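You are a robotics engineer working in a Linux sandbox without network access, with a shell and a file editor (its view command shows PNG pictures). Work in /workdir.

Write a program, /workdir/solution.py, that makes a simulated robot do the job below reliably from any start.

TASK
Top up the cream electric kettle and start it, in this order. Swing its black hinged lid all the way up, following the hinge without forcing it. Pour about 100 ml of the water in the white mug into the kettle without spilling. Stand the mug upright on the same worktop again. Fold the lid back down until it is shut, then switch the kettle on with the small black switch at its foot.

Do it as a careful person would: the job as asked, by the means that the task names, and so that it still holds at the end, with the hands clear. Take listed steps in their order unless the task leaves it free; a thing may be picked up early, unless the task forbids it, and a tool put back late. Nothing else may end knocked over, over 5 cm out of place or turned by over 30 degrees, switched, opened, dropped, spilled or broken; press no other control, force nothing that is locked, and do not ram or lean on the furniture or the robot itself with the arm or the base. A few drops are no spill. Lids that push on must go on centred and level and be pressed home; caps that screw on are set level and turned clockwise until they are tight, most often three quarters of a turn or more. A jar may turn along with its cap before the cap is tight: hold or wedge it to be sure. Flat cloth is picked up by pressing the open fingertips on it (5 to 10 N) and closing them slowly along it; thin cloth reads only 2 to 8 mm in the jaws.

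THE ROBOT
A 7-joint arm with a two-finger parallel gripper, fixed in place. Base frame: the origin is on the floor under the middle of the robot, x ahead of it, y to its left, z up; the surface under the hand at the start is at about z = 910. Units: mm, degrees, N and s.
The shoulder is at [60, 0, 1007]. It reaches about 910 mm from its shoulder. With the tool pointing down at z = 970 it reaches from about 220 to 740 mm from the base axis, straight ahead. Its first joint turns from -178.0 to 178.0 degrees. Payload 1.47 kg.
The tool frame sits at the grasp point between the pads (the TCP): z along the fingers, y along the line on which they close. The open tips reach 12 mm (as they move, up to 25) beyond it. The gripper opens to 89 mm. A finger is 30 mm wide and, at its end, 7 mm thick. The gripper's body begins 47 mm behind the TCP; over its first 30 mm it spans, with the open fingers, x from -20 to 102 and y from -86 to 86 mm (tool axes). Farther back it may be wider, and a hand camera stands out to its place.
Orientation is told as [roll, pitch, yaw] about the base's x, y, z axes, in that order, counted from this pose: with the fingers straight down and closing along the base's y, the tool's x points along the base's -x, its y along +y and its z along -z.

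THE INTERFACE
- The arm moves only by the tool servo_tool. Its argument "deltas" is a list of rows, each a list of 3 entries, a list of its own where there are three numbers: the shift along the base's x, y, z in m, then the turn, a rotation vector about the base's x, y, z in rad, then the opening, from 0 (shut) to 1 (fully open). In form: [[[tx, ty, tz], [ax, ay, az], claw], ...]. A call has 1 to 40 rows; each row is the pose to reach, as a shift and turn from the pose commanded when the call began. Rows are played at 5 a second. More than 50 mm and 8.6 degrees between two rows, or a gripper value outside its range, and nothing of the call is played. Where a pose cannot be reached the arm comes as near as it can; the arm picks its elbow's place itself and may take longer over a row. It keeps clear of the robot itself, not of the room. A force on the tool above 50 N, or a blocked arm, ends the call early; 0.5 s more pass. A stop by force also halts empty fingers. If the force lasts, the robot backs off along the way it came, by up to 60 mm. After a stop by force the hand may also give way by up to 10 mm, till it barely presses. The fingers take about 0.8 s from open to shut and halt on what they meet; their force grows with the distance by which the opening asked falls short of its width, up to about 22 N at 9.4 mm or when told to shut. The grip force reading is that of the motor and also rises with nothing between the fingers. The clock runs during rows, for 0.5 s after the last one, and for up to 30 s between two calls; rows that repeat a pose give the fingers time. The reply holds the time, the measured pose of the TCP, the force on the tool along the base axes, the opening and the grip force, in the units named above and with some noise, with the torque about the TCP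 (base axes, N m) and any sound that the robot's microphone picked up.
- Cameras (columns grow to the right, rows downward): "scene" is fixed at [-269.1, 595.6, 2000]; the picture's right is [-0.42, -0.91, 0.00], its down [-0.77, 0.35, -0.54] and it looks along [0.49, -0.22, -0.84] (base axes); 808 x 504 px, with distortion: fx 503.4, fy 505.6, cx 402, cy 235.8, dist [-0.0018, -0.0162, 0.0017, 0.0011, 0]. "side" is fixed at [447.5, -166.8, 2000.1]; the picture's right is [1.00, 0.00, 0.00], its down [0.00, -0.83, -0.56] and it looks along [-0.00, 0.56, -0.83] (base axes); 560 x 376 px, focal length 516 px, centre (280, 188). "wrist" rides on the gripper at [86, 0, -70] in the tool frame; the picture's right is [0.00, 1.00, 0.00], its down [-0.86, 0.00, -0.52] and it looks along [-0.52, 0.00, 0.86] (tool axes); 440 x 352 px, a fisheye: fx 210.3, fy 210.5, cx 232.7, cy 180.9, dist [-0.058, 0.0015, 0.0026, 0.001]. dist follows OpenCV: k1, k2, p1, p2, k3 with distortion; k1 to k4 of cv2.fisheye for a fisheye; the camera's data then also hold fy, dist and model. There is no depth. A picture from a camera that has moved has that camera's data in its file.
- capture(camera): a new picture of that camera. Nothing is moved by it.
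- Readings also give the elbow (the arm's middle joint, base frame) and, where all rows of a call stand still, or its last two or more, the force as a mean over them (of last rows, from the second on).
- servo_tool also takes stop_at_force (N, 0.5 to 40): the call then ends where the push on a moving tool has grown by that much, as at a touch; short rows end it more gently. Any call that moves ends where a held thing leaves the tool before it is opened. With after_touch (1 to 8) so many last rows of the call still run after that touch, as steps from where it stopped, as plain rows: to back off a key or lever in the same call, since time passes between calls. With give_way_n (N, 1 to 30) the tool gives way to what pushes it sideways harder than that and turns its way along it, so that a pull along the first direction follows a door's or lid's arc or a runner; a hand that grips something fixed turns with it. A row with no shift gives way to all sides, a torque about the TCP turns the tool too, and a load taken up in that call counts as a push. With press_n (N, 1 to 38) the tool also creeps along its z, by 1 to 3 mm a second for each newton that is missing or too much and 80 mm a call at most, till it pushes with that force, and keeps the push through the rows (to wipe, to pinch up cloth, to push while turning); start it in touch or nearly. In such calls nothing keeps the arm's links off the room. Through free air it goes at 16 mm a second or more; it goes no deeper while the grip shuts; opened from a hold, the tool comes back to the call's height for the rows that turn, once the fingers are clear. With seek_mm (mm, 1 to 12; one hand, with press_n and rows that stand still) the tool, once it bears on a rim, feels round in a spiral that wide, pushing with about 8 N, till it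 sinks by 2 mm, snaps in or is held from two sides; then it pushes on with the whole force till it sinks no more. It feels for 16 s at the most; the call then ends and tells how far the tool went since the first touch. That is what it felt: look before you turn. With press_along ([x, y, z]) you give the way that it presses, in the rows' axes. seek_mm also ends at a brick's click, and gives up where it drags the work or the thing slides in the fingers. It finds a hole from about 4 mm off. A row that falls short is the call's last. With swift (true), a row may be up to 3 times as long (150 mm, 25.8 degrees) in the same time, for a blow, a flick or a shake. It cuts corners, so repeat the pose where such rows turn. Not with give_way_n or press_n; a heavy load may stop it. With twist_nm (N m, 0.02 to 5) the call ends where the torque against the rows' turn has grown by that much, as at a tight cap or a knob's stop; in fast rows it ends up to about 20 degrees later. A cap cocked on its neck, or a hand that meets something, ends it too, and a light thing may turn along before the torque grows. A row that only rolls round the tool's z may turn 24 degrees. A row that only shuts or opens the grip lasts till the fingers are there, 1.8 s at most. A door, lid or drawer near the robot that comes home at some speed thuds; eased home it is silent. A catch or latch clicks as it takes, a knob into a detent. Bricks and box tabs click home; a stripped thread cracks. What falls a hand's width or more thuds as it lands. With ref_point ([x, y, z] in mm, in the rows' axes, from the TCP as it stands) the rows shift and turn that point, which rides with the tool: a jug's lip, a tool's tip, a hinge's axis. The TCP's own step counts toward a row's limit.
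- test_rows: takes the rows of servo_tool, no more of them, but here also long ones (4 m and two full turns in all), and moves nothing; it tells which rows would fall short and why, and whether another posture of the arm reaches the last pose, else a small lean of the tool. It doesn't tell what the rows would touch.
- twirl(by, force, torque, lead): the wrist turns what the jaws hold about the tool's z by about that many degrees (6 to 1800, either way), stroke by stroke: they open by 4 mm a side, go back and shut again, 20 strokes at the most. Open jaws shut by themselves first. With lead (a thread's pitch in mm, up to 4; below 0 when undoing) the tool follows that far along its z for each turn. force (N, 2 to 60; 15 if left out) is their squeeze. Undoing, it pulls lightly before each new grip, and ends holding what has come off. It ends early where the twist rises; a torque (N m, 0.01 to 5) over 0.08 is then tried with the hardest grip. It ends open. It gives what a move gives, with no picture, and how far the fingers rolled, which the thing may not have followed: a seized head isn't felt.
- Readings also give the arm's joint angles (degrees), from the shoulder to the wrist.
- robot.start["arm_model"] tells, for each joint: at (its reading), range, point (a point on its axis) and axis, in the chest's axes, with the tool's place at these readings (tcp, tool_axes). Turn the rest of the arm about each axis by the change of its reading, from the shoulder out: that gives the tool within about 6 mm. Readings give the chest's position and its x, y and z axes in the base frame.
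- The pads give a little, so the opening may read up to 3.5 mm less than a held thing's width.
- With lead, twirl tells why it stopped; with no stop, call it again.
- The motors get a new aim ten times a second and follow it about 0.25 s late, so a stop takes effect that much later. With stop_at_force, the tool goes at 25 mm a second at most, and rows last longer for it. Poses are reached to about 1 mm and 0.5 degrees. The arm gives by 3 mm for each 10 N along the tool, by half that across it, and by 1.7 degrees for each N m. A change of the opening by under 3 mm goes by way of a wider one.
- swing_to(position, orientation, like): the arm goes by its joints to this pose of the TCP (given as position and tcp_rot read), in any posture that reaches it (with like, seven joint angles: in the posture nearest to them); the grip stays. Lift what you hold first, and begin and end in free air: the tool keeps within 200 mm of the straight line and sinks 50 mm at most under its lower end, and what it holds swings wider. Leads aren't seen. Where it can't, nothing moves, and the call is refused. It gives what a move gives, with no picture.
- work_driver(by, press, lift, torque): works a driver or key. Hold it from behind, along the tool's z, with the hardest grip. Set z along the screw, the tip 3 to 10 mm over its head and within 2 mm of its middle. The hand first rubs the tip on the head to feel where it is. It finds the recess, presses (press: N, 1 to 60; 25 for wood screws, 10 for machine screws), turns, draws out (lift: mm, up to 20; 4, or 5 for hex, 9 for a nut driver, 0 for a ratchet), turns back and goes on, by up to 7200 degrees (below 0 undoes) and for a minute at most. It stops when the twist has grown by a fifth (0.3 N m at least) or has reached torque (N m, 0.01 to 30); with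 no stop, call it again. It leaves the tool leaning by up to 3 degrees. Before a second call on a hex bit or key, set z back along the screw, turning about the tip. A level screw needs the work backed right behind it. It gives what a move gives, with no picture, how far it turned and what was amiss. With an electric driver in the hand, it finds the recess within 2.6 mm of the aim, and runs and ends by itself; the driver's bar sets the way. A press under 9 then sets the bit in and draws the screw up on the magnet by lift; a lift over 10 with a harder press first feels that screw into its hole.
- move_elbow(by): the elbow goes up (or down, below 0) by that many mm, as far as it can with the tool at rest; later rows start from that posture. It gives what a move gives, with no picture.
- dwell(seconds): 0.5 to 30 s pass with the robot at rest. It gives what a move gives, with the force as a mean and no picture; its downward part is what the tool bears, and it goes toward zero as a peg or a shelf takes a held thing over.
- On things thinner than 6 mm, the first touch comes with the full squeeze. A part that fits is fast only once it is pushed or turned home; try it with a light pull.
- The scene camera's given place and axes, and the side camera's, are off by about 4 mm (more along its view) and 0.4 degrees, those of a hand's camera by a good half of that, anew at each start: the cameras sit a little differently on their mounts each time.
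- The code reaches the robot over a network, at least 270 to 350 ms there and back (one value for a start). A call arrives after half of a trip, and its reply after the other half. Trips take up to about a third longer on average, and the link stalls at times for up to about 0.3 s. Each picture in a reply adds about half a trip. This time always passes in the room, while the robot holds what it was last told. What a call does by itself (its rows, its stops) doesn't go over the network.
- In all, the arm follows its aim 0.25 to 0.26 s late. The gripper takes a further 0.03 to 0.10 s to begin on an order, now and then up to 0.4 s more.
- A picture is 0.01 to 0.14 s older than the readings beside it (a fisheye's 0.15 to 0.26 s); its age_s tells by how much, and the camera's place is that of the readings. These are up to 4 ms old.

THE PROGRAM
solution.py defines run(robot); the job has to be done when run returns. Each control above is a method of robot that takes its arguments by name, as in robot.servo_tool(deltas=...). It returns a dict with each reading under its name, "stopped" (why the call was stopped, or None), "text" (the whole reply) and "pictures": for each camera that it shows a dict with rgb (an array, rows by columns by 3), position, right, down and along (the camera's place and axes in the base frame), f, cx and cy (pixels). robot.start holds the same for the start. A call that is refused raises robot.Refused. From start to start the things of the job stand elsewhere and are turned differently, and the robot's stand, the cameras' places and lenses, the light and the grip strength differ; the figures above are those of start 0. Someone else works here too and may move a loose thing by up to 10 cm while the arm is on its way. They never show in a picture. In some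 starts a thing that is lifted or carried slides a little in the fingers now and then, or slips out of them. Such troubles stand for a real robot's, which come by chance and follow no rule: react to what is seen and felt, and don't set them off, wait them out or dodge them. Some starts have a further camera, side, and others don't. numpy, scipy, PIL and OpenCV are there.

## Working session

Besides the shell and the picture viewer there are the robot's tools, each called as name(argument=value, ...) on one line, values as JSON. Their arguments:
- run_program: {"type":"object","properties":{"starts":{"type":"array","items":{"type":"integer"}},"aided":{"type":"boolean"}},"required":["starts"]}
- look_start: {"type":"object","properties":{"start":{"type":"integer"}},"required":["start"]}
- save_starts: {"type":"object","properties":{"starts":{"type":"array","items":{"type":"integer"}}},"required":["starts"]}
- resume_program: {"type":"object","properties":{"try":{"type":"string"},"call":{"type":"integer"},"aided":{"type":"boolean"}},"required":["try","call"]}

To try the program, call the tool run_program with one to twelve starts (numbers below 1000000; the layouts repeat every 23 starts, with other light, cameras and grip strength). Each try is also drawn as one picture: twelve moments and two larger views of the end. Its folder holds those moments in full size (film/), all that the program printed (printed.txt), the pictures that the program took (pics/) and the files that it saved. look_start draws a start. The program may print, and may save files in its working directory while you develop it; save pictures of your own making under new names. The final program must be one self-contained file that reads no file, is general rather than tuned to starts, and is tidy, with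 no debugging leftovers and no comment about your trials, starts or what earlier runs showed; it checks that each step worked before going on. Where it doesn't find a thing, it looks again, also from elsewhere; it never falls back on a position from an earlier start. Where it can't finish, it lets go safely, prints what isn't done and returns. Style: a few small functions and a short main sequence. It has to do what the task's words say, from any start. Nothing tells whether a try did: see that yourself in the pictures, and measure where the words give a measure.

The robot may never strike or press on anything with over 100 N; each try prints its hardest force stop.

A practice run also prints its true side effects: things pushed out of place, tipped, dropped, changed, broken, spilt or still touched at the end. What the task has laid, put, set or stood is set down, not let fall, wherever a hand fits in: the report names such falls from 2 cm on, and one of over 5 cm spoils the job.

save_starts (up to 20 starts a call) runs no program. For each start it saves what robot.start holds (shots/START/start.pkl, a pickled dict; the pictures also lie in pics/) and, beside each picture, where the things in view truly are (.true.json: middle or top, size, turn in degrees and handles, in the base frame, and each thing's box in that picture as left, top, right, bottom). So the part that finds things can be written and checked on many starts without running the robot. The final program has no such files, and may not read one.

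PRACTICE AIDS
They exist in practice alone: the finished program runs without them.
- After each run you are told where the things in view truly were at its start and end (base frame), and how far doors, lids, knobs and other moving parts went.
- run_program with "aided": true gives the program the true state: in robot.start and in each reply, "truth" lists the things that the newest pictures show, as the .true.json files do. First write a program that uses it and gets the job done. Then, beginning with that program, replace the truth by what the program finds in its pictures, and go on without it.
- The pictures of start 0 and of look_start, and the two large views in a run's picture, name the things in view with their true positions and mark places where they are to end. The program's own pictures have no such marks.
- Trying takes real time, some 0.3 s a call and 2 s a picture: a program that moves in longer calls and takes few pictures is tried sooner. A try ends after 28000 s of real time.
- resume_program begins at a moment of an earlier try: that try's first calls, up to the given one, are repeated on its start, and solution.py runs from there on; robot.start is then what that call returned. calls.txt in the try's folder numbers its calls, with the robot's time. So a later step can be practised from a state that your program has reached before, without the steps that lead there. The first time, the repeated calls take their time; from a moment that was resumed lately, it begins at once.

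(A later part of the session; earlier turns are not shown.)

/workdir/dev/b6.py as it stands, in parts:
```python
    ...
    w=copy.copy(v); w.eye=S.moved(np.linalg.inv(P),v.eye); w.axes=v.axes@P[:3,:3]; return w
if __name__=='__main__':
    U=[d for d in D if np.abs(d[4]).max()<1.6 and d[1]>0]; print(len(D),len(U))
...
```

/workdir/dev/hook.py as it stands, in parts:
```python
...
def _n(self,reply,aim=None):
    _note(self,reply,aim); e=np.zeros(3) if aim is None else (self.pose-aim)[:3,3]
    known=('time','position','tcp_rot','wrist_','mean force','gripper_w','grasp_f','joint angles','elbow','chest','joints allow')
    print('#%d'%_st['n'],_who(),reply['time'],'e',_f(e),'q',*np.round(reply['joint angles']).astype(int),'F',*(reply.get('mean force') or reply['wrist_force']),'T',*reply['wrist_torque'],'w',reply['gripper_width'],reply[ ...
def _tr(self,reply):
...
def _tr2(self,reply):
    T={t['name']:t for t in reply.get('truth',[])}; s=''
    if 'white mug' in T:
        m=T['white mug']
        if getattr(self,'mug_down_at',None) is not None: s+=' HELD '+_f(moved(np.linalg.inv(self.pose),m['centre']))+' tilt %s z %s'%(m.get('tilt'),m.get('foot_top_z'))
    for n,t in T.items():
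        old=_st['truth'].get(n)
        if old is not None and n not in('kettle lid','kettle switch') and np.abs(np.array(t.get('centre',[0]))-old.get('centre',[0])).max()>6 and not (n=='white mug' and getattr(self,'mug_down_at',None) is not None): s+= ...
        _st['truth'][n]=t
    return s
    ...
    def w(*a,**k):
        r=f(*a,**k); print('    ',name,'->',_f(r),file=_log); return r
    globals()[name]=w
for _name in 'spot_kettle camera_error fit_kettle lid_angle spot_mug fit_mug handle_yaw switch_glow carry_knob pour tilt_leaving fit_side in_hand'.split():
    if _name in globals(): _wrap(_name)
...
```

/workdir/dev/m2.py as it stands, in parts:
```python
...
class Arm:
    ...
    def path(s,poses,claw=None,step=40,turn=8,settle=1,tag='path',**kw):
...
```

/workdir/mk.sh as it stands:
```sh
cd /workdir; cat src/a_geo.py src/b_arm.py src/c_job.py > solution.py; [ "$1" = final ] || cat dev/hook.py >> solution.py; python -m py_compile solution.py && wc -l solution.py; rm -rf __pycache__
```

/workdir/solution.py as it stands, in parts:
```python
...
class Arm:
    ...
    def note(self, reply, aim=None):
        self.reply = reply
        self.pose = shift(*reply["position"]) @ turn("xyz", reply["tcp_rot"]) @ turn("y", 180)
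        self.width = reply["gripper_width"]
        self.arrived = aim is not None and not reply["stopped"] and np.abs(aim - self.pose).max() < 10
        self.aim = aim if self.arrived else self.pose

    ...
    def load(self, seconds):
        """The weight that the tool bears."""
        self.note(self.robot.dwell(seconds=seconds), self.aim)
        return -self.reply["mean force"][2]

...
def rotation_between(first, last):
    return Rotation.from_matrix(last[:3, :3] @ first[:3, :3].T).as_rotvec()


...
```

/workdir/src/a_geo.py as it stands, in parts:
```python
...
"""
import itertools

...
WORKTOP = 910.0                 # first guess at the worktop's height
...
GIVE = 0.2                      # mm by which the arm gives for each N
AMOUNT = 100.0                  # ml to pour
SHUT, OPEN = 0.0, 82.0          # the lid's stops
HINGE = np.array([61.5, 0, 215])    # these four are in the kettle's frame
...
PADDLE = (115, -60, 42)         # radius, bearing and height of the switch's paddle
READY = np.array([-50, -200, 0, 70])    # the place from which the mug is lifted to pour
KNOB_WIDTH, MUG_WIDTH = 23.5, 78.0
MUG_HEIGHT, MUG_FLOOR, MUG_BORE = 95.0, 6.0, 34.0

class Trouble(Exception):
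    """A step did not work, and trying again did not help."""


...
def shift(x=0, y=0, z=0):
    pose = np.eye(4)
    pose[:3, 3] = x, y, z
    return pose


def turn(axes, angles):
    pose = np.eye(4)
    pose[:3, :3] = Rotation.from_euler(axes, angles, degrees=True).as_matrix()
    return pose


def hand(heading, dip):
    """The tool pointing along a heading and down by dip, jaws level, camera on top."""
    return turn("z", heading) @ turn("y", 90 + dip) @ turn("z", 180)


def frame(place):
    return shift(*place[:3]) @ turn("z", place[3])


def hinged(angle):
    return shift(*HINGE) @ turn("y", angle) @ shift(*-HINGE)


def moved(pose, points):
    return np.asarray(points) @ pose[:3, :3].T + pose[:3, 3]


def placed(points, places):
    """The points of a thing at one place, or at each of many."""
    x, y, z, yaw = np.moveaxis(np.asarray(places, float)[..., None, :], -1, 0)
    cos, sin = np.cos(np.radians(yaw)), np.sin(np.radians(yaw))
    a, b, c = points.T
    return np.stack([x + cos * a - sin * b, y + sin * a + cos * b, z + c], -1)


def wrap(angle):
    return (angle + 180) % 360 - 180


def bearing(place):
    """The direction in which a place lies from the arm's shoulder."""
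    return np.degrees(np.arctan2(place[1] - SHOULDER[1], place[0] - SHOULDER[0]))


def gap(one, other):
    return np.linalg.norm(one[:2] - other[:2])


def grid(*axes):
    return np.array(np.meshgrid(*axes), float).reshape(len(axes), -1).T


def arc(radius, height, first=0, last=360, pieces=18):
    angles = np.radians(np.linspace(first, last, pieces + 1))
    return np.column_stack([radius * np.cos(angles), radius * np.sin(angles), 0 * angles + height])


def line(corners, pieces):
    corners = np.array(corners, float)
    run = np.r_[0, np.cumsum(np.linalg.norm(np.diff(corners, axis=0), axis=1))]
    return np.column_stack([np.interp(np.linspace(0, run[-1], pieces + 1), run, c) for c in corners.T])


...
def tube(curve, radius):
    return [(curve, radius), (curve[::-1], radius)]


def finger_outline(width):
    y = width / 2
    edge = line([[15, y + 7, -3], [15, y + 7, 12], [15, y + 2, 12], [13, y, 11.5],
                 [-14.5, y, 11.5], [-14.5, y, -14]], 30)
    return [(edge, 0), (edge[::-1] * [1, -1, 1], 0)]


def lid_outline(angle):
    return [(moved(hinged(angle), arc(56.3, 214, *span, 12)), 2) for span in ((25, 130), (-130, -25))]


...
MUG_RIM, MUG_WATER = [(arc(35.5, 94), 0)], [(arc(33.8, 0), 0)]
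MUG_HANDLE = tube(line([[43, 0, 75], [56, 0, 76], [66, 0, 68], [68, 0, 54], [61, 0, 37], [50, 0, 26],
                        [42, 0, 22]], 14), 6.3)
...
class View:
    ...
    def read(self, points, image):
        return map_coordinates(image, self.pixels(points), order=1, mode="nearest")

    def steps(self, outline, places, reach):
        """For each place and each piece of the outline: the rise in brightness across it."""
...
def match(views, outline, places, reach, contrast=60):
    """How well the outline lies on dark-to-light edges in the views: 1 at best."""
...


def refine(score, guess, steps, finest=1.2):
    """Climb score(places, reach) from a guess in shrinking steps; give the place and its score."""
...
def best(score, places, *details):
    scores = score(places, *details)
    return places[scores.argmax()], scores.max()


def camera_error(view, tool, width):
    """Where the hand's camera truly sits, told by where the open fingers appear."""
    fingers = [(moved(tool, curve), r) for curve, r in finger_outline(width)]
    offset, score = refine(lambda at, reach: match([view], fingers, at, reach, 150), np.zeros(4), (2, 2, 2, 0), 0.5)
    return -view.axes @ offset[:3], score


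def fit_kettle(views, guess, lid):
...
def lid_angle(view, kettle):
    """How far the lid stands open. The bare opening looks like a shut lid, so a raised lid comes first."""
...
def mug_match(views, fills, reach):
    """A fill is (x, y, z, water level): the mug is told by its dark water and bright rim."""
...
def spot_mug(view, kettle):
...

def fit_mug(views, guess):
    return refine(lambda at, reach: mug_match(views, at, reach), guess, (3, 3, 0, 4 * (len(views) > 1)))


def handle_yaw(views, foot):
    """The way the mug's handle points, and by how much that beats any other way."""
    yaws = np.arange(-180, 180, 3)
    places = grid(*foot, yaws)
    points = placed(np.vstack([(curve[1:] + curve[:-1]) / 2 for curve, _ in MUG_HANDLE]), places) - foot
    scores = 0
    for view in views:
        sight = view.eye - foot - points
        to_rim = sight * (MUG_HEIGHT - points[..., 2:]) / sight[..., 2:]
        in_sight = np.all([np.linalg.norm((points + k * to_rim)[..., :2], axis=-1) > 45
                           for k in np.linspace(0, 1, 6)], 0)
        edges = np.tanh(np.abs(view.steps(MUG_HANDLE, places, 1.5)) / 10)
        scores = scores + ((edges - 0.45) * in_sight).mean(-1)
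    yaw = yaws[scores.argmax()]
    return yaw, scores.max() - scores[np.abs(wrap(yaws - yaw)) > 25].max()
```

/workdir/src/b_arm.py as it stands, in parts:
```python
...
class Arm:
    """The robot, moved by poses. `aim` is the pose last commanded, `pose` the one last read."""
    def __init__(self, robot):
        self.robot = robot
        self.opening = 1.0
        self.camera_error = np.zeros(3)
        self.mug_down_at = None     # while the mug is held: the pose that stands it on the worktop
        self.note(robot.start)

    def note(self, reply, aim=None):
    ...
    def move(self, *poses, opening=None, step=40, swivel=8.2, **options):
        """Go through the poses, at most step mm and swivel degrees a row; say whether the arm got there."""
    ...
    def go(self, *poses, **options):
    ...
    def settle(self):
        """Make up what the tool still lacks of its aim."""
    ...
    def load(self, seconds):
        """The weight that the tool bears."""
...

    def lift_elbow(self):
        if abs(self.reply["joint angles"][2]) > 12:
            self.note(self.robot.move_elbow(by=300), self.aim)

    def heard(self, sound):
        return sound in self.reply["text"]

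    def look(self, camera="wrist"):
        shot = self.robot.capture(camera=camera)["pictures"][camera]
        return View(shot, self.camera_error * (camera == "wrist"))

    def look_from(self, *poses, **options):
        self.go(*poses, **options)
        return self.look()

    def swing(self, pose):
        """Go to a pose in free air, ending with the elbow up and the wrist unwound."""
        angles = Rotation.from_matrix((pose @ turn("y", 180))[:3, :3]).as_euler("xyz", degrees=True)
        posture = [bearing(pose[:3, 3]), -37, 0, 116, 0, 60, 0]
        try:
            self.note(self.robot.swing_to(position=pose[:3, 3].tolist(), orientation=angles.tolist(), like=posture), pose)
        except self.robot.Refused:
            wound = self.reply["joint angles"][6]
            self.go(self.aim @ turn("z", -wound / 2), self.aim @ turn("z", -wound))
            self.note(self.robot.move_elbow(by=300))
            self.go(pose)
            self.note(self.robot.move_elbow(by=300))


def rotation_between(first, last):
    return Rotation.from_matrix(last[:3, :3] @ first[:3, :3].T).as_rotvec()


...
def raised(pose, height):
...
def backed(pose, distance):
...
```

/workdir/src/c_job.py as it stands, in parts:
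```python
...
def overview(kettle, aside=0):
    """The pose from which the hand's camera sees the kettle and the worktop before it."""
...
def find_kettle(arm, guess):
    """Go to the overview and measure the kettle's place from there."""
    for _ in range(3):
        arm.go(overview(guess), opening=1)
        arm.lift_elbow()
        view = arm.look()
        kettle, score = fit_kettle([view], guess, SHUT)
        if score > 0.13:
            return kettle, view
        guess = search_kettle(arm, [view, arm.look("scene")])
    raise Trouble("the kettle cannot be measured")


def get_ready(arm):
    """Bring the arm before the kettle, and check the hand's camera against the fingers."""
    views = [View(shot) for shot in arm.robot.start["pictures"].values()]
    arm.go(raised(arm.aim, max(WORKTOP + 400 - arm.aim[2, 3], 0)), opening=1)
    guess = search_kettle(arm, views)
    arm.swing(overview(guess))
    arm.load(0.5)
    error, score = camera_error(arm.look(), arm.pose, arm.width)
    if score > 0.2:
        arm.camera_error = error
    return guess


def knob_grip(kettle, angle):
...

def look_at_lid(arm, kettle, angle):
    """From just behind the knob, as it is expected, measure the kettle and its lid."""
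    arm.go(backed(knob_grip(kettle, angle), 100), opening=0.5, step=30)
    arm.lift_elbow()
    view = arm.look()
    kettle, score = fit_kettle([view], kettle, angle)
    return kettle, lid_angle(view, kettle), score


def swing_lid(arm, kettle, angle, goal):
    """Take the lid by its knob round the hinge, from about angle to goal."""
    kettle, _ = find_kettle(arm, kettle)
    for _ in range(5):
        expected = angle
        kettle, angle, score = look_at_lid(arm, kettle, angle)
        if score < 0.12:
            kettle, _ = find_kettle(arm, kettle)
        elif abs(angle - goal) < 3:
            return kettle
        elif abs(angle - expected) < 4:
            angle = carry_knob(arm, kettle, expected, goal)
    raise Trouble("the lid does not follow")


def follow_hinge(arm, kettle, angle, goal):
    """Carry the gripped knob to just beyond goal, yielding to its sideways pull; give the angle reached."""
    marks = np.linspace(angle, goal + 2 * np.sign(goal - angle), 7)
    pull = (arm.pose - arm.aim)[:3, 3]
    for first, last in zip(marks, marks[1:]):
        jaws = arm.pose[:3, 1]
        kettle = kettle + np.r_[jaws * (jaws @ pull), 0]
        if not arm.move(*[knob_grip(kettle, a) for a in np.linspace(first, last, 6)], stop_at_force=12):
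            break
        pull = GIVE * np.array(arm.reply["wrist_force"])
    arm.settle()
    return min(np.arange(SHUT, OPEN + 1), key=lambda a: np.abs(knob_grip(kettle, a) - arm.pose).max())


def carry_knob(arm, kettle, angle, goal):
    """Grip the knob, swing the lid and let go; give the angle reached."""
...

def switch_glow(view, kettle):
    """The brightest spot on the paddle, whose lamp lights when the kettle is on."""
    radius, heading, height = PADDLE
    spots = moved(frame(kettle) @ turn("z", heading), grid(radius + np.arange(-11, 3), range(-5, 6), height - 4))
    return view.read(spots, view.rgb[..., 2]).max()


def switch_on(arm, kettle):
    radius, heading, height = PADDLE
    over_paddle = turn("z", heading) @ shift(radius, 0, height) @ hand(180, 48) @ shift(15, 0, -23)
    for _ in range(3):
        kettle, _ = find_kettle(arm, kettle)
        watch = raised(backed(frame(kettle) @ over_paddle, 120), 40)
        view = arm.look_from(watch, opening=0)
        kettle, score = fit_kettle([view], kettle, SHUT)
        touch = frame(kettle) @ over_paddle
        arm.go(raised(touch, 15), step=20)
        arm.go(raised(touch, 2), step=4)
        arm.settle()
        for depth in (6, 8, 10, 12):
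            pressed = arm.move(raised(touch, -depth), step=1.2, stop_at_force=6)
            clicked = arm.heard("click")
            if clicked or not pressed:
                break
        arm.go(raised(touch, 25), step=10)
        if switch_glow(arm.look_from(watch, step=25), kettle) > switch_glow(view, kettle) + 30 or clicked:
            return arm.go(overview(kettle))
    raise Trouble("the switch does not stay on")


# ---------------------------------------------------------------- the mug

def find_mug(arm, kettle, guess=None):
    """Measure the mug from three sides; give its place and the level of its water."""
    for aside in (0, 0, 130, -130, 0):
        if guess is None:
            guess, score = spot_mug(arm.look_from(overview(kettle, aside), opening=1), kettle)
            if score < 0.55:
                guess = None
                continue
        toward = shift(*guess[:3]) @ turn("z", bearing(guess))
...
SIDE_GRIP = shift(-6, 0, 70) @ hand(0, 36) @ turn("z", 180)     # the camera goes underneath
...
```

```bash
cd /workdir && python - <<'EOF'
p='src/a_geo.py'; s=open(p).read()
s=s.replace('''MUG_HANDLE = tube(''','''MUG_SIDE = [(arc(37, 2.5, 105, 255, 14), 0), (arc(39.6, 92.3, 105, 255, 14), 0),
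            *tube(line([[0, 0, 8], [0, 0, 54]], 8), 40.2)]
MUG_HANDLE = tube(''')
s=s.replace('''def lid_outline(angle):
    return [(moved(hinged(angle), arc(56.3, 214, *span, 12)), 2) for span in ((25, 130), (-130, -25))]
''','''def posed(pose, outline):
    return [(moved(pose, curve), radius) for curve, radius in outline]


def lid_outline(angle):
    return posed(hinged(angle), [(arc(56.3, 214, *span, 12), 2) for span in ((25, 130), (-130, -25))])
''')
s=s.replace("    fingers = [(moved(tool, curve), r) for curve, r in finger_outline(width)]\n","    fingers = posed(tool, finger_outline(width))\n")
old=s[s.index("def fit_mug("):s.index("def handle_yaw")]
new='''def fit_mug(views, guess):
    """The mug's fill as seen from above. Its height and level can only be told from several views."""
    several = len(views) > 1
    fill, score = refine(lambda at, reach: mug_match(views, at, reach), guess, (3, 3, 0, 4 * several))
    rim, _ = refine(lambda at, reach: match(views, MUG_RIM, at, reach, 15), fill, (1, 1, 2 * several, 0), 1)
    return fill + (rim[2] - fill[2]) * np.array([0, 0, 1, -1]), score


def mug_offset(view, pose):
    """How far the mug, seen from the side, lies off its expected pose; None if it is not near it."""
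    outline = posed(pose, MUG_SIDE)

    def edges(offsets, reach):
        return np.tanh(np.abs(view.steps(outline, offsets, reach)) / 15).mean(-1)

    rough, _ = best(edges, grid(*[range(-15, 16, 3)] * 3, 0), 1.5)
    offset, score = refine(edges, rough, (1, 1, 1, 0), 0.8)
    return offset[:3] if score > 0.6 else None


'''
s=s.replace(old,new)
open(p,'w').write(s)

p='src/b_arm.py'; s=open(p).read()
s=s.replace("        self.mug_down_at = None     # while the mug is held: the pose that stands it on the worktop\n","        self.hold = np.eye(4)       # the tool's pose in the frame of the held mug\n")
old=s[s.index("    def lift_elbow"):s.index("    def heard")]
s=s.replace(old,"")
old=s[s.index("    def swing("):s.index("def rotation_between")]
new='''    def lift_elbow(self):
        self.note(self.robot.move_elbow(by=300), self.aim)

    def swing(self, pose):
        """Go to a pose in free air, ending with the elbow up and the wrist unwound."""
        angles = Rotation.from_matrix((pose @ turn("y", 180))[:3, :3]).as_euler("xyz", degrees=True)
        posture = [bearing(pose[:3, 3]), -37, 0, 116, 0, 60, 0]
        try:
            reply = self.robot.swing_to(position=pose[:3, 3].tolist(), orientation=angles.tolist(), like=posture)
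            self.note(reply, pose)
        except self.robot.Refused:
            wound = self.reply["joint angles"][6]
            self.go(self.aim @ turn("z", -wound / 2), self.aim @ turn("z", -wound))
            self.lift_elbow()
            self.go(pose)
            self.lift_elbow()


'''
s=s.replace(old,new); open(p,'w').write(s)

p='src/c_job.py'; s=open(p).read()
head=s[:s.index("def switch_glow")]
head=head.replace('''        view = arm.look()
        kettle, score = fit_kettle([view], guess, SHUT)
        if score > 0.13:
            return kettle, view
''','''        view = arm.look()
        kettle, score = fit_kettle([view], guess, SHUT)
        if score > 0.11:
            return kettle
''')
old=head[head.index("def look_at_lid"):head.index("def follow_hinge")]
new='''def swing_lid(arm, kettle, angle, goal):
    """Take the lid by its knob round the hinge, from about angle to goal; give the kettle's place."""
    kettle = find_kettle(arm, kettle)
    for _ in range(6):
        view = arm.look_from(backed(knob_grip(kettle, angle), 100), opening=0.5, step=30)
        seen = recheck_kettle(view, kettle, angle)
        if seen is None:
            kettle = find_kettle(arm, kettle)
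            continue
        kettle, expected, angle = seen, angle, lid_angle(view, seen)
        if abs(angle - goal) < 3:
            return kettle
        if abs(angle - expected) < 4:
            angle = carry_knob(arm, kettle, expected, goal)
    raise Trouble("the lid does not follow")


'''
head=head.replace(old,"")
head=head.replace("def get_ready(arm):",'''def recheck_kettle(view, kettle, lid):
    """The kettle's place as measured in a close view; None if it is not where it was."""
    place, score = fit_kettle([view], kettle, lid)
    return place if score > 0.08 and gap(place, kettle) < 8 else None


def get_ready(arm):''')
tail=new+'''def switch_glow(view, kettle):
    """The brightest spot on the paddle, whose lamp lights when the kettle is on."""
    radius, heading, height = PADDLE
    spots = moved(frame(kettle) @ turn("z", heading), grid(radius + np.arange(-11, 3), range(-5, 6), height - 4))
    return view.read(spots, view.rgb[..., 2]).max()


def press_paddle(arm, touch):
    """Push down from the pose that just touches the paddle, till it clicks or resists; say if it clicked."""
    arm.go(raised(touch, 15), step=20)
    arm.go(raised(touch, 2), step=4)
    arm.settle()
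    for depth in (6, 8, 10, 12):
        gave = arm.move(raised(touch, -depth), step=1.2, stop_at_force=6)
        clicked = arm.heard("click")
        if clicked or not gave:
            break
    arm.go(raised(touch, 25), step=10)
    return clicked


def switch_on(arm, kettle):
    radius, heading, height = PADDLE
    touch = turn("z", heading) @ shift(radius, 0, height) @ hand(180, 48) @ shift(15, 0, -23)
    for _ in range(4):
        kettle = find_kettle(arm, kettle)
        watch = raised(backed(frame(kettle) @ touch, 120), 40)
        before = arm.look_from(watch, opening=0)
        seen = recheck_kettle(before, kettle, SHUT)
        if seen is not None:
            clicked = press_paddle(arm, frame(seen) @ touch)
            after = arm.look_from(watch, step=25)
            if switch_glow(after, seen) > switch_glow(before, seen) + 30 or clicked:
                return arm.go(overview(seen))
    raise Trouble("the switch does not stay on")


# ---------------------------------------------------------------- the mug

def find_mug(arm, kettle):
    """Spot the mug, then measure it from three sides; give its place and the level of its water."""
    for aside in (0, 130, -130, 0):
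        guess, score = spot_mug(arm.look_from(overview(kettle, aside), opening=1), kettle)
        if score > 0.55:
            toward = shift(*guess[:3]) @ turn("z", bearing(guess))
            views = [arm.look_from(toward @ shift(*at) @ hand(0, dip))
                     for at, dip in (((-70, 110, 180), 72), ((-70, -110, 180), 72), ((-50, 0, 170), 65))]
            fill, score = fit_mug(views, guess)
            yaw, margin = handle_yaw(views, fill[:3])
            if score > 0.42 and margin > 0.1:
                return np.r_[fill[:3], yaw], fill[3]
    raise Trouble("no upright mug is in sight")


def holds_mug(arm):
    return abs(arm.width - MUG_WIDTH) < 5


def carry(arm, *poses, step=14, swivel=3):
    """Move the mug, if it is still held, through these poses; say whether it is held at their end."""
    if holds_mug(arm):
        arm.go(*[pose @ arm.hold for pose in poses], step=step, swivel=swivel)
    return holds_mug(arm)


def take_mug(arm, stance, grip):
    """Shut the jaws on the standing mug and lift it a little; say whether it came along."""
    arm.hold = grip
    if arm.move(stance @ grip, step=5, stop_at_force=5):
        arm.settle()
        arm.grip(0)
    return carry(arm, raised(stance, 18), step=5)


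def stand_mug(arm, worktop):
    """Lower the mug till the worktop takes it, and let go."""
    for _ in range(3):
        height = (arm.pose @ np.linalg.inv(arm.hold))[2, 3] - worktop
        if holds_mug(arm) and height > 4:
            arm.move(raised(arm.aim, -height - 6), step=1.3, stop_at_force=4)
    arm.grip(1)


def top_grip(kettle, mug, goal):
    """The grip from above that misses the handle, keeps off the kettle and winds the wrist least,
    and the angle by which the hand turns the mug to the goal."""
    corners = np.array([[0, 86, 0], [0, -86, 0], [105, 15, 0], [105, -15, 0]])

    def winding(place, offset):
        return wrap(place[3] + offset - bearing(place))

    def cost(offset):
        room = min(gap(corner, kettle) for at in (mug, goal) for corner in placed(corners, at + [0, 0, 0, offset]))
        return abs(winding(mug, offset)) + abs(winding(goal, offset)) + 20 * max(95 - room, 0)

    offset = min([*range(-40, 41, 5), *range(140, 221, 5)], key=cost)
    angle = winding(goal, offset) - winding(mug, offset) + bearing(goal) - bearing(mug)
    return shift(z=73) @ hand(offset, 90), angle


def shift_mug(arm, kettle, mug, level, goal):
    """Take the mug from above and stand it at the goal. What came of it is left to the next look."""
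    grip, angle = top_grip(kettle, mug, goal)
    over = frame(mug) @ grip
    view = arm.look_from(raised(arm.aim, 100), raised(over, 215), raised(over, 55))
    fill, score = fit_mug([view], np.r_[mug[:3], level])
    try:
        if score > 0.27 and gap(fill, mug) < 8 and take_mug(arm, frame(mug), grip):
            carry(arm, *[frame([*goal[:2], mug[2] + 18, mug[3] + k * angle]) for k in (0, 0.5, 1)], swivel=6)
    finally:
        stand_mug(arm, mug[2])
        arm.go(raised(arm.aim, 200), step=25)


def ready_mug(arm, kettle):
    """Get the mug to stand where, and as, the hand can take it from the side."""
    goal = np.r_[moved(frame(kettle), READY[:3]), kettle[3] + READY[3]]
    for _ in range(6):
        mug, level = find_mug(arm, kettle)
        if gap(mug, goal) < 20 and abs(wrap(mug[3] - goal[3])) < 15:
            return mug, level
        shift_mug(arm, kettle, mug, level, goal)
    raise Trouble("the mug cannot be set ready")


def check_hold(arm):
    """See how the mug has slid in the side grip, and allow for it from now on; give the view."""
    view = arm.look()
    expected = arm.pose @ np.linalg.inv(arm.hold)
    offset = mug_offset(view, expected)
    if offset is not None:
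        arm.hold = np.linalg.inv(shift(*offset) @ expected) @ arm.pose
    return view


def tilted(kettle, tilt):
    """The mug's pose with its lip over the kettle's opening, clear of the rim and the raised lid."""
    *lip, heading = [np.interp(tilt, POUR_PATH[:, 0], column) for column in POUR_PATH.T[1:]]
    return (frame(kettle) @ shift(*lip) @ turn("z", heading) @ turn("y", tilt)
            @ shift(-37, 0, -MUG_HEIGHT) @ turn("z", 65))


def tilt_leaving(volume):
    """The tilt at which the mug holds no more than that many ml."""
    tilts = np.arange(88, 20, -0.5)
    x = np.arange(0.5, 2 * MUG_BORE)
    depths = np.maximum(MUG_HEIGHT - MUG_FLOOR - np.tan(np.radians(tilts))[:, None] * x, 0)
    return np.interp(volume, depths @ (2 * np.sqrt(x * (2 * MUG_BORE - x))) / 1000, tilts)


def pour(arm, kettle, level, amount):
    """Tip the mug briskly, since a trickle would run down its wall; give the ml that went out, by weight."""
    volume = np.pi * MUG_BORE ** 2 * (level - MUG_FLOOR) / 1000
    poised = min(48, tilt_leaving(volume) - 5)
    carry(arm, tilted(kettle, 30), tilted(kettle, poised), swivel=2.5)
    check_hold(arm)
    if not carry(arm, tilted(kettle, poised)):
        return 0
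    full, left = arm.load(15), volume - amount
    for _ in range(2):
        peak = min(tilt_leaving(left) + 7, 88)      # a brief tip falls short of what a lasting one would pour
        down = [*np.arange(peak, poised, -8.2), poised]
        carry(arm, *[tilted(kettle, tilt) for tilt in down[-2::-1] + [peak] * 2 + down], step=40, swivel=8.5)
        arm.load(1)
        poured = (full - arm.load(15)) / 0.00981
        if poured > amount - SHORTFALL:
            break
        left -= amount - poured
    return poured


def pour_from(arm, kettle, stance, level, amount):
    """Take the mug from the side, pour, and stand it again whatever happens; give the ml poured."""
    way_back = []
    try:
        if not take_mug(arm, stance, SIDE_GRIP):
            return 0
        way_back = [raised(stance, 30)]
        if not carry(arm, raised(stance, 200)) or recheck_kettle(check_hold(arm), kettle, OPEN) is None:
            return 0
        way_back = [tilted(kettle, 30), raised(stance, 200), *way_back]
        return pour(arm, kettle, level, amount)
    finally:
        for pose in way_back:
            if carry(arm, pose):
                check_hold(arm)
        stand_mug(arm, stance[2, 3])


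def top_up(arm, kettle):
    """Pour AMOUNT from the mug into the open kettle and leave the mug standing; give the kettle's place."""
    poured = 0
    for _ in range(4):
        mug, level = ready_mug(arm, kettle)
        stance = frame([*mug[:3], kettle[3] + 50])
        over, behind = stance @ shift(-20, 0, 230), backed(stance @ SIDE_GRIP, 80)
        offset = mug_offset(arm.look_from(over @ hand(150, 90), raised(behind, 50), behind), stance)
        if offset is not None and np.linalg.norm(offset) < 8:
            poured += pour_from(arm, kettle, stance, level, AMOUNT - poured)
            offset = mug_offset(arm.look_from(backed(arm.aim, 80), step=12), stance)
        arm.go(raised(arm.aim, 50), over @ hand(150, 90), over @ hand(40, 90))
        if poured > AMOUNT - SHORTFALL:
            print(f"Poured about {poured:.0f} ml.")
            if offset is None:
                find_mug(arm, kettle)
            return kettle
        kettle = find_kettle(arm, kettle)
    raise Trouble(f"only {poured:.0f} ml went in")


def let_go(arm):
    """Free the lid's knob and back away. A mug that could not be stood anywhere is not dropped."""
    if not holds_mug(arm):
        arm.grip(max(arm.opening, 0.5))
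        arm.move(backed(arm.aim, 60), step=10, stop_at_force=10)


def run(robot):
    arm = Arm(robot)
    to_do = ["open the lid", "pour the water and stand the mug", "shut the lid", "switch the kettle on"]
    try:
        kettle = swing_lid(arm, get_ready(arm), SHUT, OPEN)
        to_do.pop(0)
        kettle = top_up(arm, kettle)
        to_do.pop(0)
        kettle = swing_lid(arm, kettle, OPEN, SHUT)
        to_do.pop(0)
        switch_on(arm, kettle)
    except (Trouble, robot.Refused) as trouble:
        print(f"Not done: {'; '.join(to_do)} ({trouble}).")
        let_go(arm)
'''
open(p,'w').write(head+tail)

p='src/a_geo.py'; s=open(p).read()
s=s.replace("AMOUNT = 100.0                  # ml to pour\n","AMOUNT, SHORTFALL = 100, 22     # ml to pour, and how much less still counts\n")
s=s.replace('''

class Trouble''','''POUR_PATH = np.array([          # the mug's tilt, its lip's place in the kettle's frame, and the way it pours
    [30, -35, -90, 315, -22], [48, -14, -8, 284, -33], [56, -12, 2, 264, -35],
    [65, -11, 6, 253, -37], [76, -11, 6, 248, -39], [88, -11, 6, 251, -40]])


class Trouble''')
s=s.replace('''def frame(place):''','''SIDE_GRIP = shift(-6, 0, 70) @ hand(0, 36) @ turn("z", 180)     # on the mug, with the camera underneath


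def frame(place):''')
open(p,'w').write(s)

p='dev/hook.py'; s=open(p).read()
s=s.replace("getattr(self,'mug_down_at',None) is not None","holds_mug(self)").replace("fit_side in_hand","mug_offset recheck_kettle")
open(p,'w').write(s)
EOF
sh mk.sh; python -m pyflakes solution.py 2>&1 | head; sed -n '/^def find_kettle/,/^def knob_grip/p' src/c_job.py
```

```text
780 solution.py
python3.13: No module named pyflakes
def find_kettle(arm, guess):
    """Go to the overview and measure the kettle's place from there."""
    for _ in range(3):
        arm.go(overview(guess), opening=1)
        arm.lift_elbow()
        view = arm.look()
        kettle, score = fit_kettle([view], guess, SHUT)
        if score > 0.11:
            return kettle
        guess = search_kettle(arm, [view, arm.look("scene")])
    raise Trouble("the kettle cannot be measured")


def recheck_kettle(view, kettle, lid):
    """The kettle's place as measured in a close view; None if it is not where it was."""
    place, score = fit_kettle([view], kettle, lid)
    return place if score > 0.08 and gap(place, kettle) < 8 else None


def get_ready(arm):
    """Bring the arm before the kettle, and check the hand's camera against the fingers."""
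    views = [View(shot) for shot in arm.robot.start["pictures"].values()]
    arm.go(raised(arm.aim, max(WORKTOP + 400 - arm.aim[2, 3], 0)), opening=1)
    guess = search_kettle(arm, views)
    arm.swing(overview(guess))
    arm.load(0.5)
    error, score = camera_error(arm.look(), arm.pose, arm.width)
    if score > 0.2:
        arm.camera_error = error
    return guess


def knob_grip(kettle, angle):
```

```bash
cd /workdir && sed -i 's/\[peak\] \* 2 + down/[peak] * 3 + down/' src/c_job.py && cat > dev/mock.py <<'EOF'
import sys,pickle,importlib; sys.path.insert(0,'/workdir')
import numpy as np
from scipy.spatial.transform import Rotation as Rot
import solution as S
ST=pickle.load(open('/workdir/shots/0/start.pkl','rb'))
class Robot:
    class Refused(Exception): pass
    def __init__(s,fault=None):
        s.start=ST; s.P=S.shift(*ST['position'])@S.turn('xyz',ST['tcp_rot'])@S.turn('y',180); s.w=88.7; s.n=0; s.fault=fault or (lambda s:None)
        s.k=np.array([531.7,501.3,910,-45]); s.M=S.frame([346,270,910,165]); s.hold=None; s.lid=0; s.knob=False; s.v=150; s.txt=''; s.block=False; s.on=False
    def rep(s,stopped=None):
        s.n+=1; s.fault(s)
        return {'position':s.P[:3,3].tolist(),'tcp_rot':Rot.from_matrix((s.P@S.turn('y',180))[:3,:3]).as_euler('xyz',degrees=True).tolist(),'gripper_width':s.w,'stopped':stopped,'text':s.txt,'wrist_force':[0,0,0],'wrist_torque':[0,0,0],'time':s.n,'joint angles':[0]*7,'mean force':[0,0,-(2.85+s.v*.00981)*(s.hold is not None)]}
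    def servo_tool(s,deltas,stop_at_force=None):
        assert 1<=len(deltas)<=40; P0=s.P.copy(); s.txt=''
        if s.block: s.block-=1; return s.rep('blocked')
        for t,r,c in deltas:
            P=S.shift(*np.array(t)*1000)@P0; P[:3,:3]=Rot.from_rotvec(r).as_matrix()@P0[:3,:3]
            assert np.linalg.norm((P-s.P)[:3,3])<=50 and np.degrees(np.linalg.norm(S.rotation_between(P,s.P)))<=8.6
            if s.hold is not None:
                M=P@s.hold
                if M[2,3]<909.5 and stop_at_force: return s.rep('force')
                assert M[2,3]>905; s.M=M; tilt=np.degrees(np.arccos(min(M[2,2],1)))-7
                s.v=min(s.v,min(np.arange(0,300.),key=lambda v:abs(S.tilt_leaving(v)-tilt))) if tilt>50 else s.v
            s.P=P
            if s.knob: s.lid=min(np.arange(83),key=lambda a:np.abs(S.knob_grip(s.k,a)-P).max())
        c=deltas[-1][2]; G=np.linalg.inv(s.M)@s.P
        if c==0 and s.w>80 and np.hypot(*G[:2,3])<12 and abs(G[2,3]-70)<10: s.hold=np.linalg.inv(G); s.w=78
        elif c>0.9 and s.hold is not None:
            assert s.M[2,3]<914 and s.M[2,2]>.99,'DROPPED'; s.hold=None; s.w=88.7
        elif s.hold is None:
            s.knob=c==0.2 and np.abs(S.knob_grip(s.k,s.lid)-s.P).max()<6; s.w=23.5 if s.knob else c*88.7
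        if c==0 and s.hold is None and s.P[2,3]<985 and S.gap(s.P[:3,3],s.k)<150 and stop_at_force: s.txt='click'; s.on=True
        return s.rep()
    def dwell(s,seconds): return s.rep()
    def move_elbow(s,by): return s.rep()
    def swing_to(s,position,orientation,like): s.P=S.shift(*position)@S.turn('xyz',orientation)@S.turn('y',180); return s.rep()
    def capture(s,camera): s.n+=1; s.fault(s); return {'pictures':{camera:ST['pictures'][camera]}}
def patch(r):
    real={n:getattr(S,n) for n in('fit_mug','mug_offset')}
    S.spot_kettle=lambda v:(r.k.copy(),.5); S.camera_error=lambda *a:(np.zeros(3),.5)
    S.fit_kettle=lambda v,g,l:(r.k.copy(),.3) if S.gap(g,r.k)<15 else (g,0.02); S.lid_angle=lambda *a:r.lid
    S.spot_mug=lambda *a:(np.r_[r.M[:3,3],47],.8)
    S.fit_mug=lambda v,g:(np.r_[r.M[:3,3],6+r.v/3.63],.5) if S.gap(g,r.M[:3,3])<15 else (g,.1)
    S.handle_yaw=lambda *a:(np.degrees(np.arctan2(r.M[1,0],r.M[0,0])),.4)
    S.mug_offset=lambda v,p:(r.M-p)[:3,3] if np.abs((r.M-p)[:3,3]).max()<16 else None
    S.switch_glow=lambda *a:0
def go(name,fault=None,quiet=False):
    r=Robot(fault); patch(r); S.run(r); ok=r.on and r.lid==0 and abs(r.v-50)<12 and r.hold is None
    if not quiet or not ok: print(name,'calls',r.n,'lid',r.lid,'v',r.v,'on',r.on,'held',r.hold is not None)
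    return r
if __name__=='__main__':
    import io,contextlib
    N=go('plain').n
    def at(n,f): return lambda s:f(s) if s.n==n else None
    def mv(s):
        if s.hold is None: s.M=S.shift(40,-50)@s.M
    def mk(s):
        if not s.knob: s.k=s.k+[30,-20,0,0]
    def slip(s):
        if s.hold is not None and s.M[2,3]<940: s.hold=None; s.w=0; s.M[2,3]=910
    def blk(s): s.block=1
    for nm,f in(('mug moved',mv),('kettle moved',mk),('slip',slip),('blocked',blk)):
        res={}
        for n in range(2,N,1 if nm!='blocked' else 2):
            o=io.StringIO()
            with contextlib.redirect_stdout(o):
                try: go('',at(n,f),True)
                except AssertionError as e: print('ASSERT',e)
            res.setdefault(' '.join(w for w in o.getvalue().split() if not w.isdigit()),[]).append(n)
        print('==',nm)
        for k,v in res.items(): print('  ',k[:170],v if len(v)<9 else len(v))
EOF
sh mk.sh final; time python dev/mock.py
```

```text
725 solution.py
Still running in the background as job /tmp/bash_jobs.1000/44d038a07c59 (pid 5388).
```

```bash
cd /workdir; cat /tmp/bash_jobs.1000/44d038a07c59/stdout; kill -- -$(cat /tmp/bash_jobs.1000/44d038a07c59/pid); nproc; python - <<'EOF'
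import sys,cProfile,pstats; sys.path.insert(0,'dev')
import mock
cProfile.run("mock.go('plain')",'/tmp/p'); pstats.Stats('/tmp/p').sort_stats('cumtime').print_stats(8)
EOF
```

```text
725 solution.py
2
Poured about 100 ml.
plain calls 104 lid 0 v 50.0 on True held False
Tue Dec 22 02:11:57 2026    /tmp/p

         916577 function calls (916543 primitive calls) in 4.364 seconds

   Ordered by: cumulative time
   List reduced from 203 to 8 due to restriction <8>

   ncalls  tottime  percall  cumtime  percall filename:lineno(function)
        1    0.000    0.000    4.364    4.364 {built-in method builtins.exec}
        1    0.000    0.000    4.364    4.364 <string>:1(<module>)
        1    0.000    0.000    4.364    4.364 /workdir/dev/mock.py:48(go)
        1    0.001    0.001    4.363    4.363 /workdir/solution.py:712(run)
       70    0.004    0.000    3.866    0.055 /workdir/solution.py:312(move)
       70    0.010    0.000    3.758    0.054 /workdir/solution.py:307(rows)
       70    0.058    0.001    3.571    0.051 /workdir/dev/mock.py:14(servo_tool)
        2    0.000    0.000    3.391    1.695 /workdir/solution.py:478(swing_lid)
```

```bash
cd /workdir; python - <<'EOF'
p='dev/mock.py'; s=open(p).read()
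s=s.replace("s.lid=min(np.arange(83),key=lambda a:np.abs(S.knob_grip(s.k,a)-P).max())","s.lid=int(np.abs(S.frame(s.k)@KG-P).max((1,2)).argmin())")
s=s.replace("min(np.arange(0,300.),key=lambda v:abs(S.tilt_leaving(v)-tilt))","float(np.abs(TL-tilt).argmin())")
s=s.replace("class Robot:","KG=np.array([S.knob_grip(np.zeros(4),a) for a in range(83)]); TL=S.tilt_leaving(np.arange(300.))\nS.View=lambda *a:None\nclass Robot:")
s=s.replace("range(2,N,1 if nm!='blocked' else 2)","range(2,N)")
open(p,'w').write(s)
EOF
time timeout 560 python -u dev/mock.py
```

```text
Poured about 100 ml.
plain calls 104 lid 0 v 50.0 on True held False
== mug moved
   Poured about ml. 102
== kettle moved
   Poured about ml. 102
== slip
   Poured about ml. 102
== blocked
   Not done: open the lid; pour the water and stand the mug; shut the lid; switch the kettle on (blocked). calls lid v on False held False 10
   Poured about ml. 30
   Not done: pour the water and stand the mug; shut the lid; switch the kettle on (blocked). calls lid v on False held False 30
   ASSERT DROPPED [38, 69]
   Not done: pour the water and stand the mug; shut the lid; switch the kettle on (blocked). calls lid v 50.0 on False held True [60, 61, 62, 63, 64, 65, 66]
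   Not done: pour the water and stand the mug; shut the lid; switch the kettle on (blocked). calls lid v 50.0 on False held False [70, 71, 72]
   Poured about ml. Not done: shut the lid; switch the kettle on (blocked). calls lid v 50.0 on False held False [73, 74, 75, 76, 77, 78, 89, 90]
   Poured about ml. Not done: switch the kettle on (blocked). calls lid v 50.0 on False held False [91, 92, 93, 94, 95, 96, 97, 98]
   Poured about ml. Not done: switch the kettle on (blocked). [100, 101, 102, 103]
real	3m28.721s
user	3m24.605s
sys	0m0.148s
```

```bash
cd /workdir; python - <<'EOF'
p='src/c_job.py'; s=open(p).read()
def cut(a,b,new):
    global s
    s=s[:s.index(a)]+new+s[s.index(b):]
chk=s[s.index("def check_hold"):s.index("def tilted")]
s=s.replace(chk,"")
cut("def take_mug","def top_grip",chk+'''def take_mug(arm, stance, grip):
    """Shut the jaws on the standing mug and lift it a little; say whether it came along."""
    arm.hold, arm.worktop, arm.way_back = grip, stance[2, 3], []
    if arm.move(stance @ grip, step=5, stop_at_force=5):
        arm.settle()
        arm.grip(0)
    return carry(arm, raised(stance, 18), step=5)


def stand_mug(arm):
    """Carry the mug along its way back, lower it till the worktop takes it, and let go."""
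    while arm.way_back and carry(arm, arm.way_back[-1]):
        arm.way_back.pop()
        check_hold(arm)
    for _ in range(3):
        height = (arm.pose @ np.linalg.inv(arm.hold))[2, 3] - arm.worktop
        if holds_mug(arm) and height > 4:
            arm.move(raised(arm.aim, -height - 6), step=1.3, stop_at_force=4)
    arm.grip(1)


''')
s=s.replace('''    try:
        if score > 0.27 and gap(fill, mug) < 8 and take_mug(arm, frame(mug), grip):
            carry(arm, *[frame([*goal[:2], mug[2] + 18, mug[3] + k * angle]) for k in (0, 0.5, 1)], swivel=6)
    finally:
        stand_mug(arm, mug[2])
        arm.go(raised(arm.aim, 200), step=25)
''','''    if score > 0.27 and gap(fill, mug) < 8:
        if take_mug(arm, frame(mug), grip):
            carry(arm, *[frame([*goal[:2], mug[2] + 18, mug[3] + k * angle]) for k in (0, 0.5, 1)], swivel=6)
        stand_mug(arm)
    arm.go(raised(arm.aim, 200), step=25)
''')
cut("def pour_from","def top_up",'''def pour_from(arm, kettle, stance, level, amount):
    """Take the mug from the side, pour, and stand it again; give the ml poured."""
    poured = 0
    if take_mug(arm, stance, SIDE_GRIP):
        arm.way_back = [raised(stance, 30)]
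        if carry(arm, raised(stance, 200)) and recheck_kettle(check_hold(arm), kettle, OPEN) is not None:
            arm.way_back += [raised(stance, 200), tilted(kettle, 30)]
            poured = pour(arm, kettle, level, amount)
    stand_mug(arm)
    return poured


''')
cut("def let_go","def run(",'''def let_go(arm):
    """Stand the mug or free the lid's knob, whichever is held, and back away."""
    with contextlib.suppress(Trouble, arm.robot.Refused):
        if holds_mug(arm):
            stand_mug(arm)
        arm.grip(max(arm.opening, 0.5))
        arm.move(backed(arm.aim, 90), step=10, stop_at_force=10)


''')
open(p,'w').write(s)
p='src/a_geo.py'; s=open(p).read(); s=s.replace("import itertools","import contextlib\nimport itertools"); open(p,'w').write(s)
p='src/b_arm.py'; s=open(p).read()
s=s.replace("""frame of the held mug
""","""frame of the held mug
        self.worktop = WORKTOP      # the height from which that mug was taken
        self.way_back = []          # the poses by which it returns there, last one first
""")
open(p,'w').write(s)
EOF
sh mk.sh final; python - <<'EOF'
import sys; sys.path.insert(0,'/workdir/dev')
import mock
mock.go('plain')
for n in (34,56,60,62,65): mock.go('blk',lambda s: setattr(s,'block',1) if s.n==n else None)
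EOF
sh mk.sh; mkdir -p /tmp/t && cd /tmp/t && python - <<'EOF'
import sys; sys.path.insert(0,'/workdir/dev')
import mock
mock.go('plain'); print(open('log.txt').read()[-200:])
EOF
```

```text
726 solution.py
Poured about 100 ml.
plain calls 104 lid 0 v 50.0 on True held False
Poured about 100 ml.
blk calls 118 lid 0 v 50.0 on True held False
Not done: pour the water and stand the mug; shut the lid; switch the kettle on (blocked).
blk calls 68 lid 82 v 150 on False held False
Not done: pour the water and stand the mug; shut the lid; switch the kettle on (blocked).
blk calls 73 lid 82 v 50.0 on False held False
Not done: pour the water and stand the mug; shut the lid; switch the kettle on (blocked).
blk calls 73 lid 82 v 50.0 on False held False
Not done: pour the water and stand the mug; shut the lid; switch the kettle on (blocked).
blk calls 73 lid 82 v 50.0 on False held False
781 solution.py
Poured about 100 ml.
plain calls 104 lid 0 v 50.0 on True held False
0 w 0.0  | 
#102 switch_on/look_from 102 e [0.0 0.0 0.0] q 0 0 0 0 0 0 0 F 0 0 -0.0 T 0 0 0 w 0.0  | 
#103 look wrist  
#104 switch_on 104 e [0.0 0.0 0.0] q 0 0 0 0 0 0 0 F 0 0 -0.0 T 0 0 0 w 0.0  | 
```

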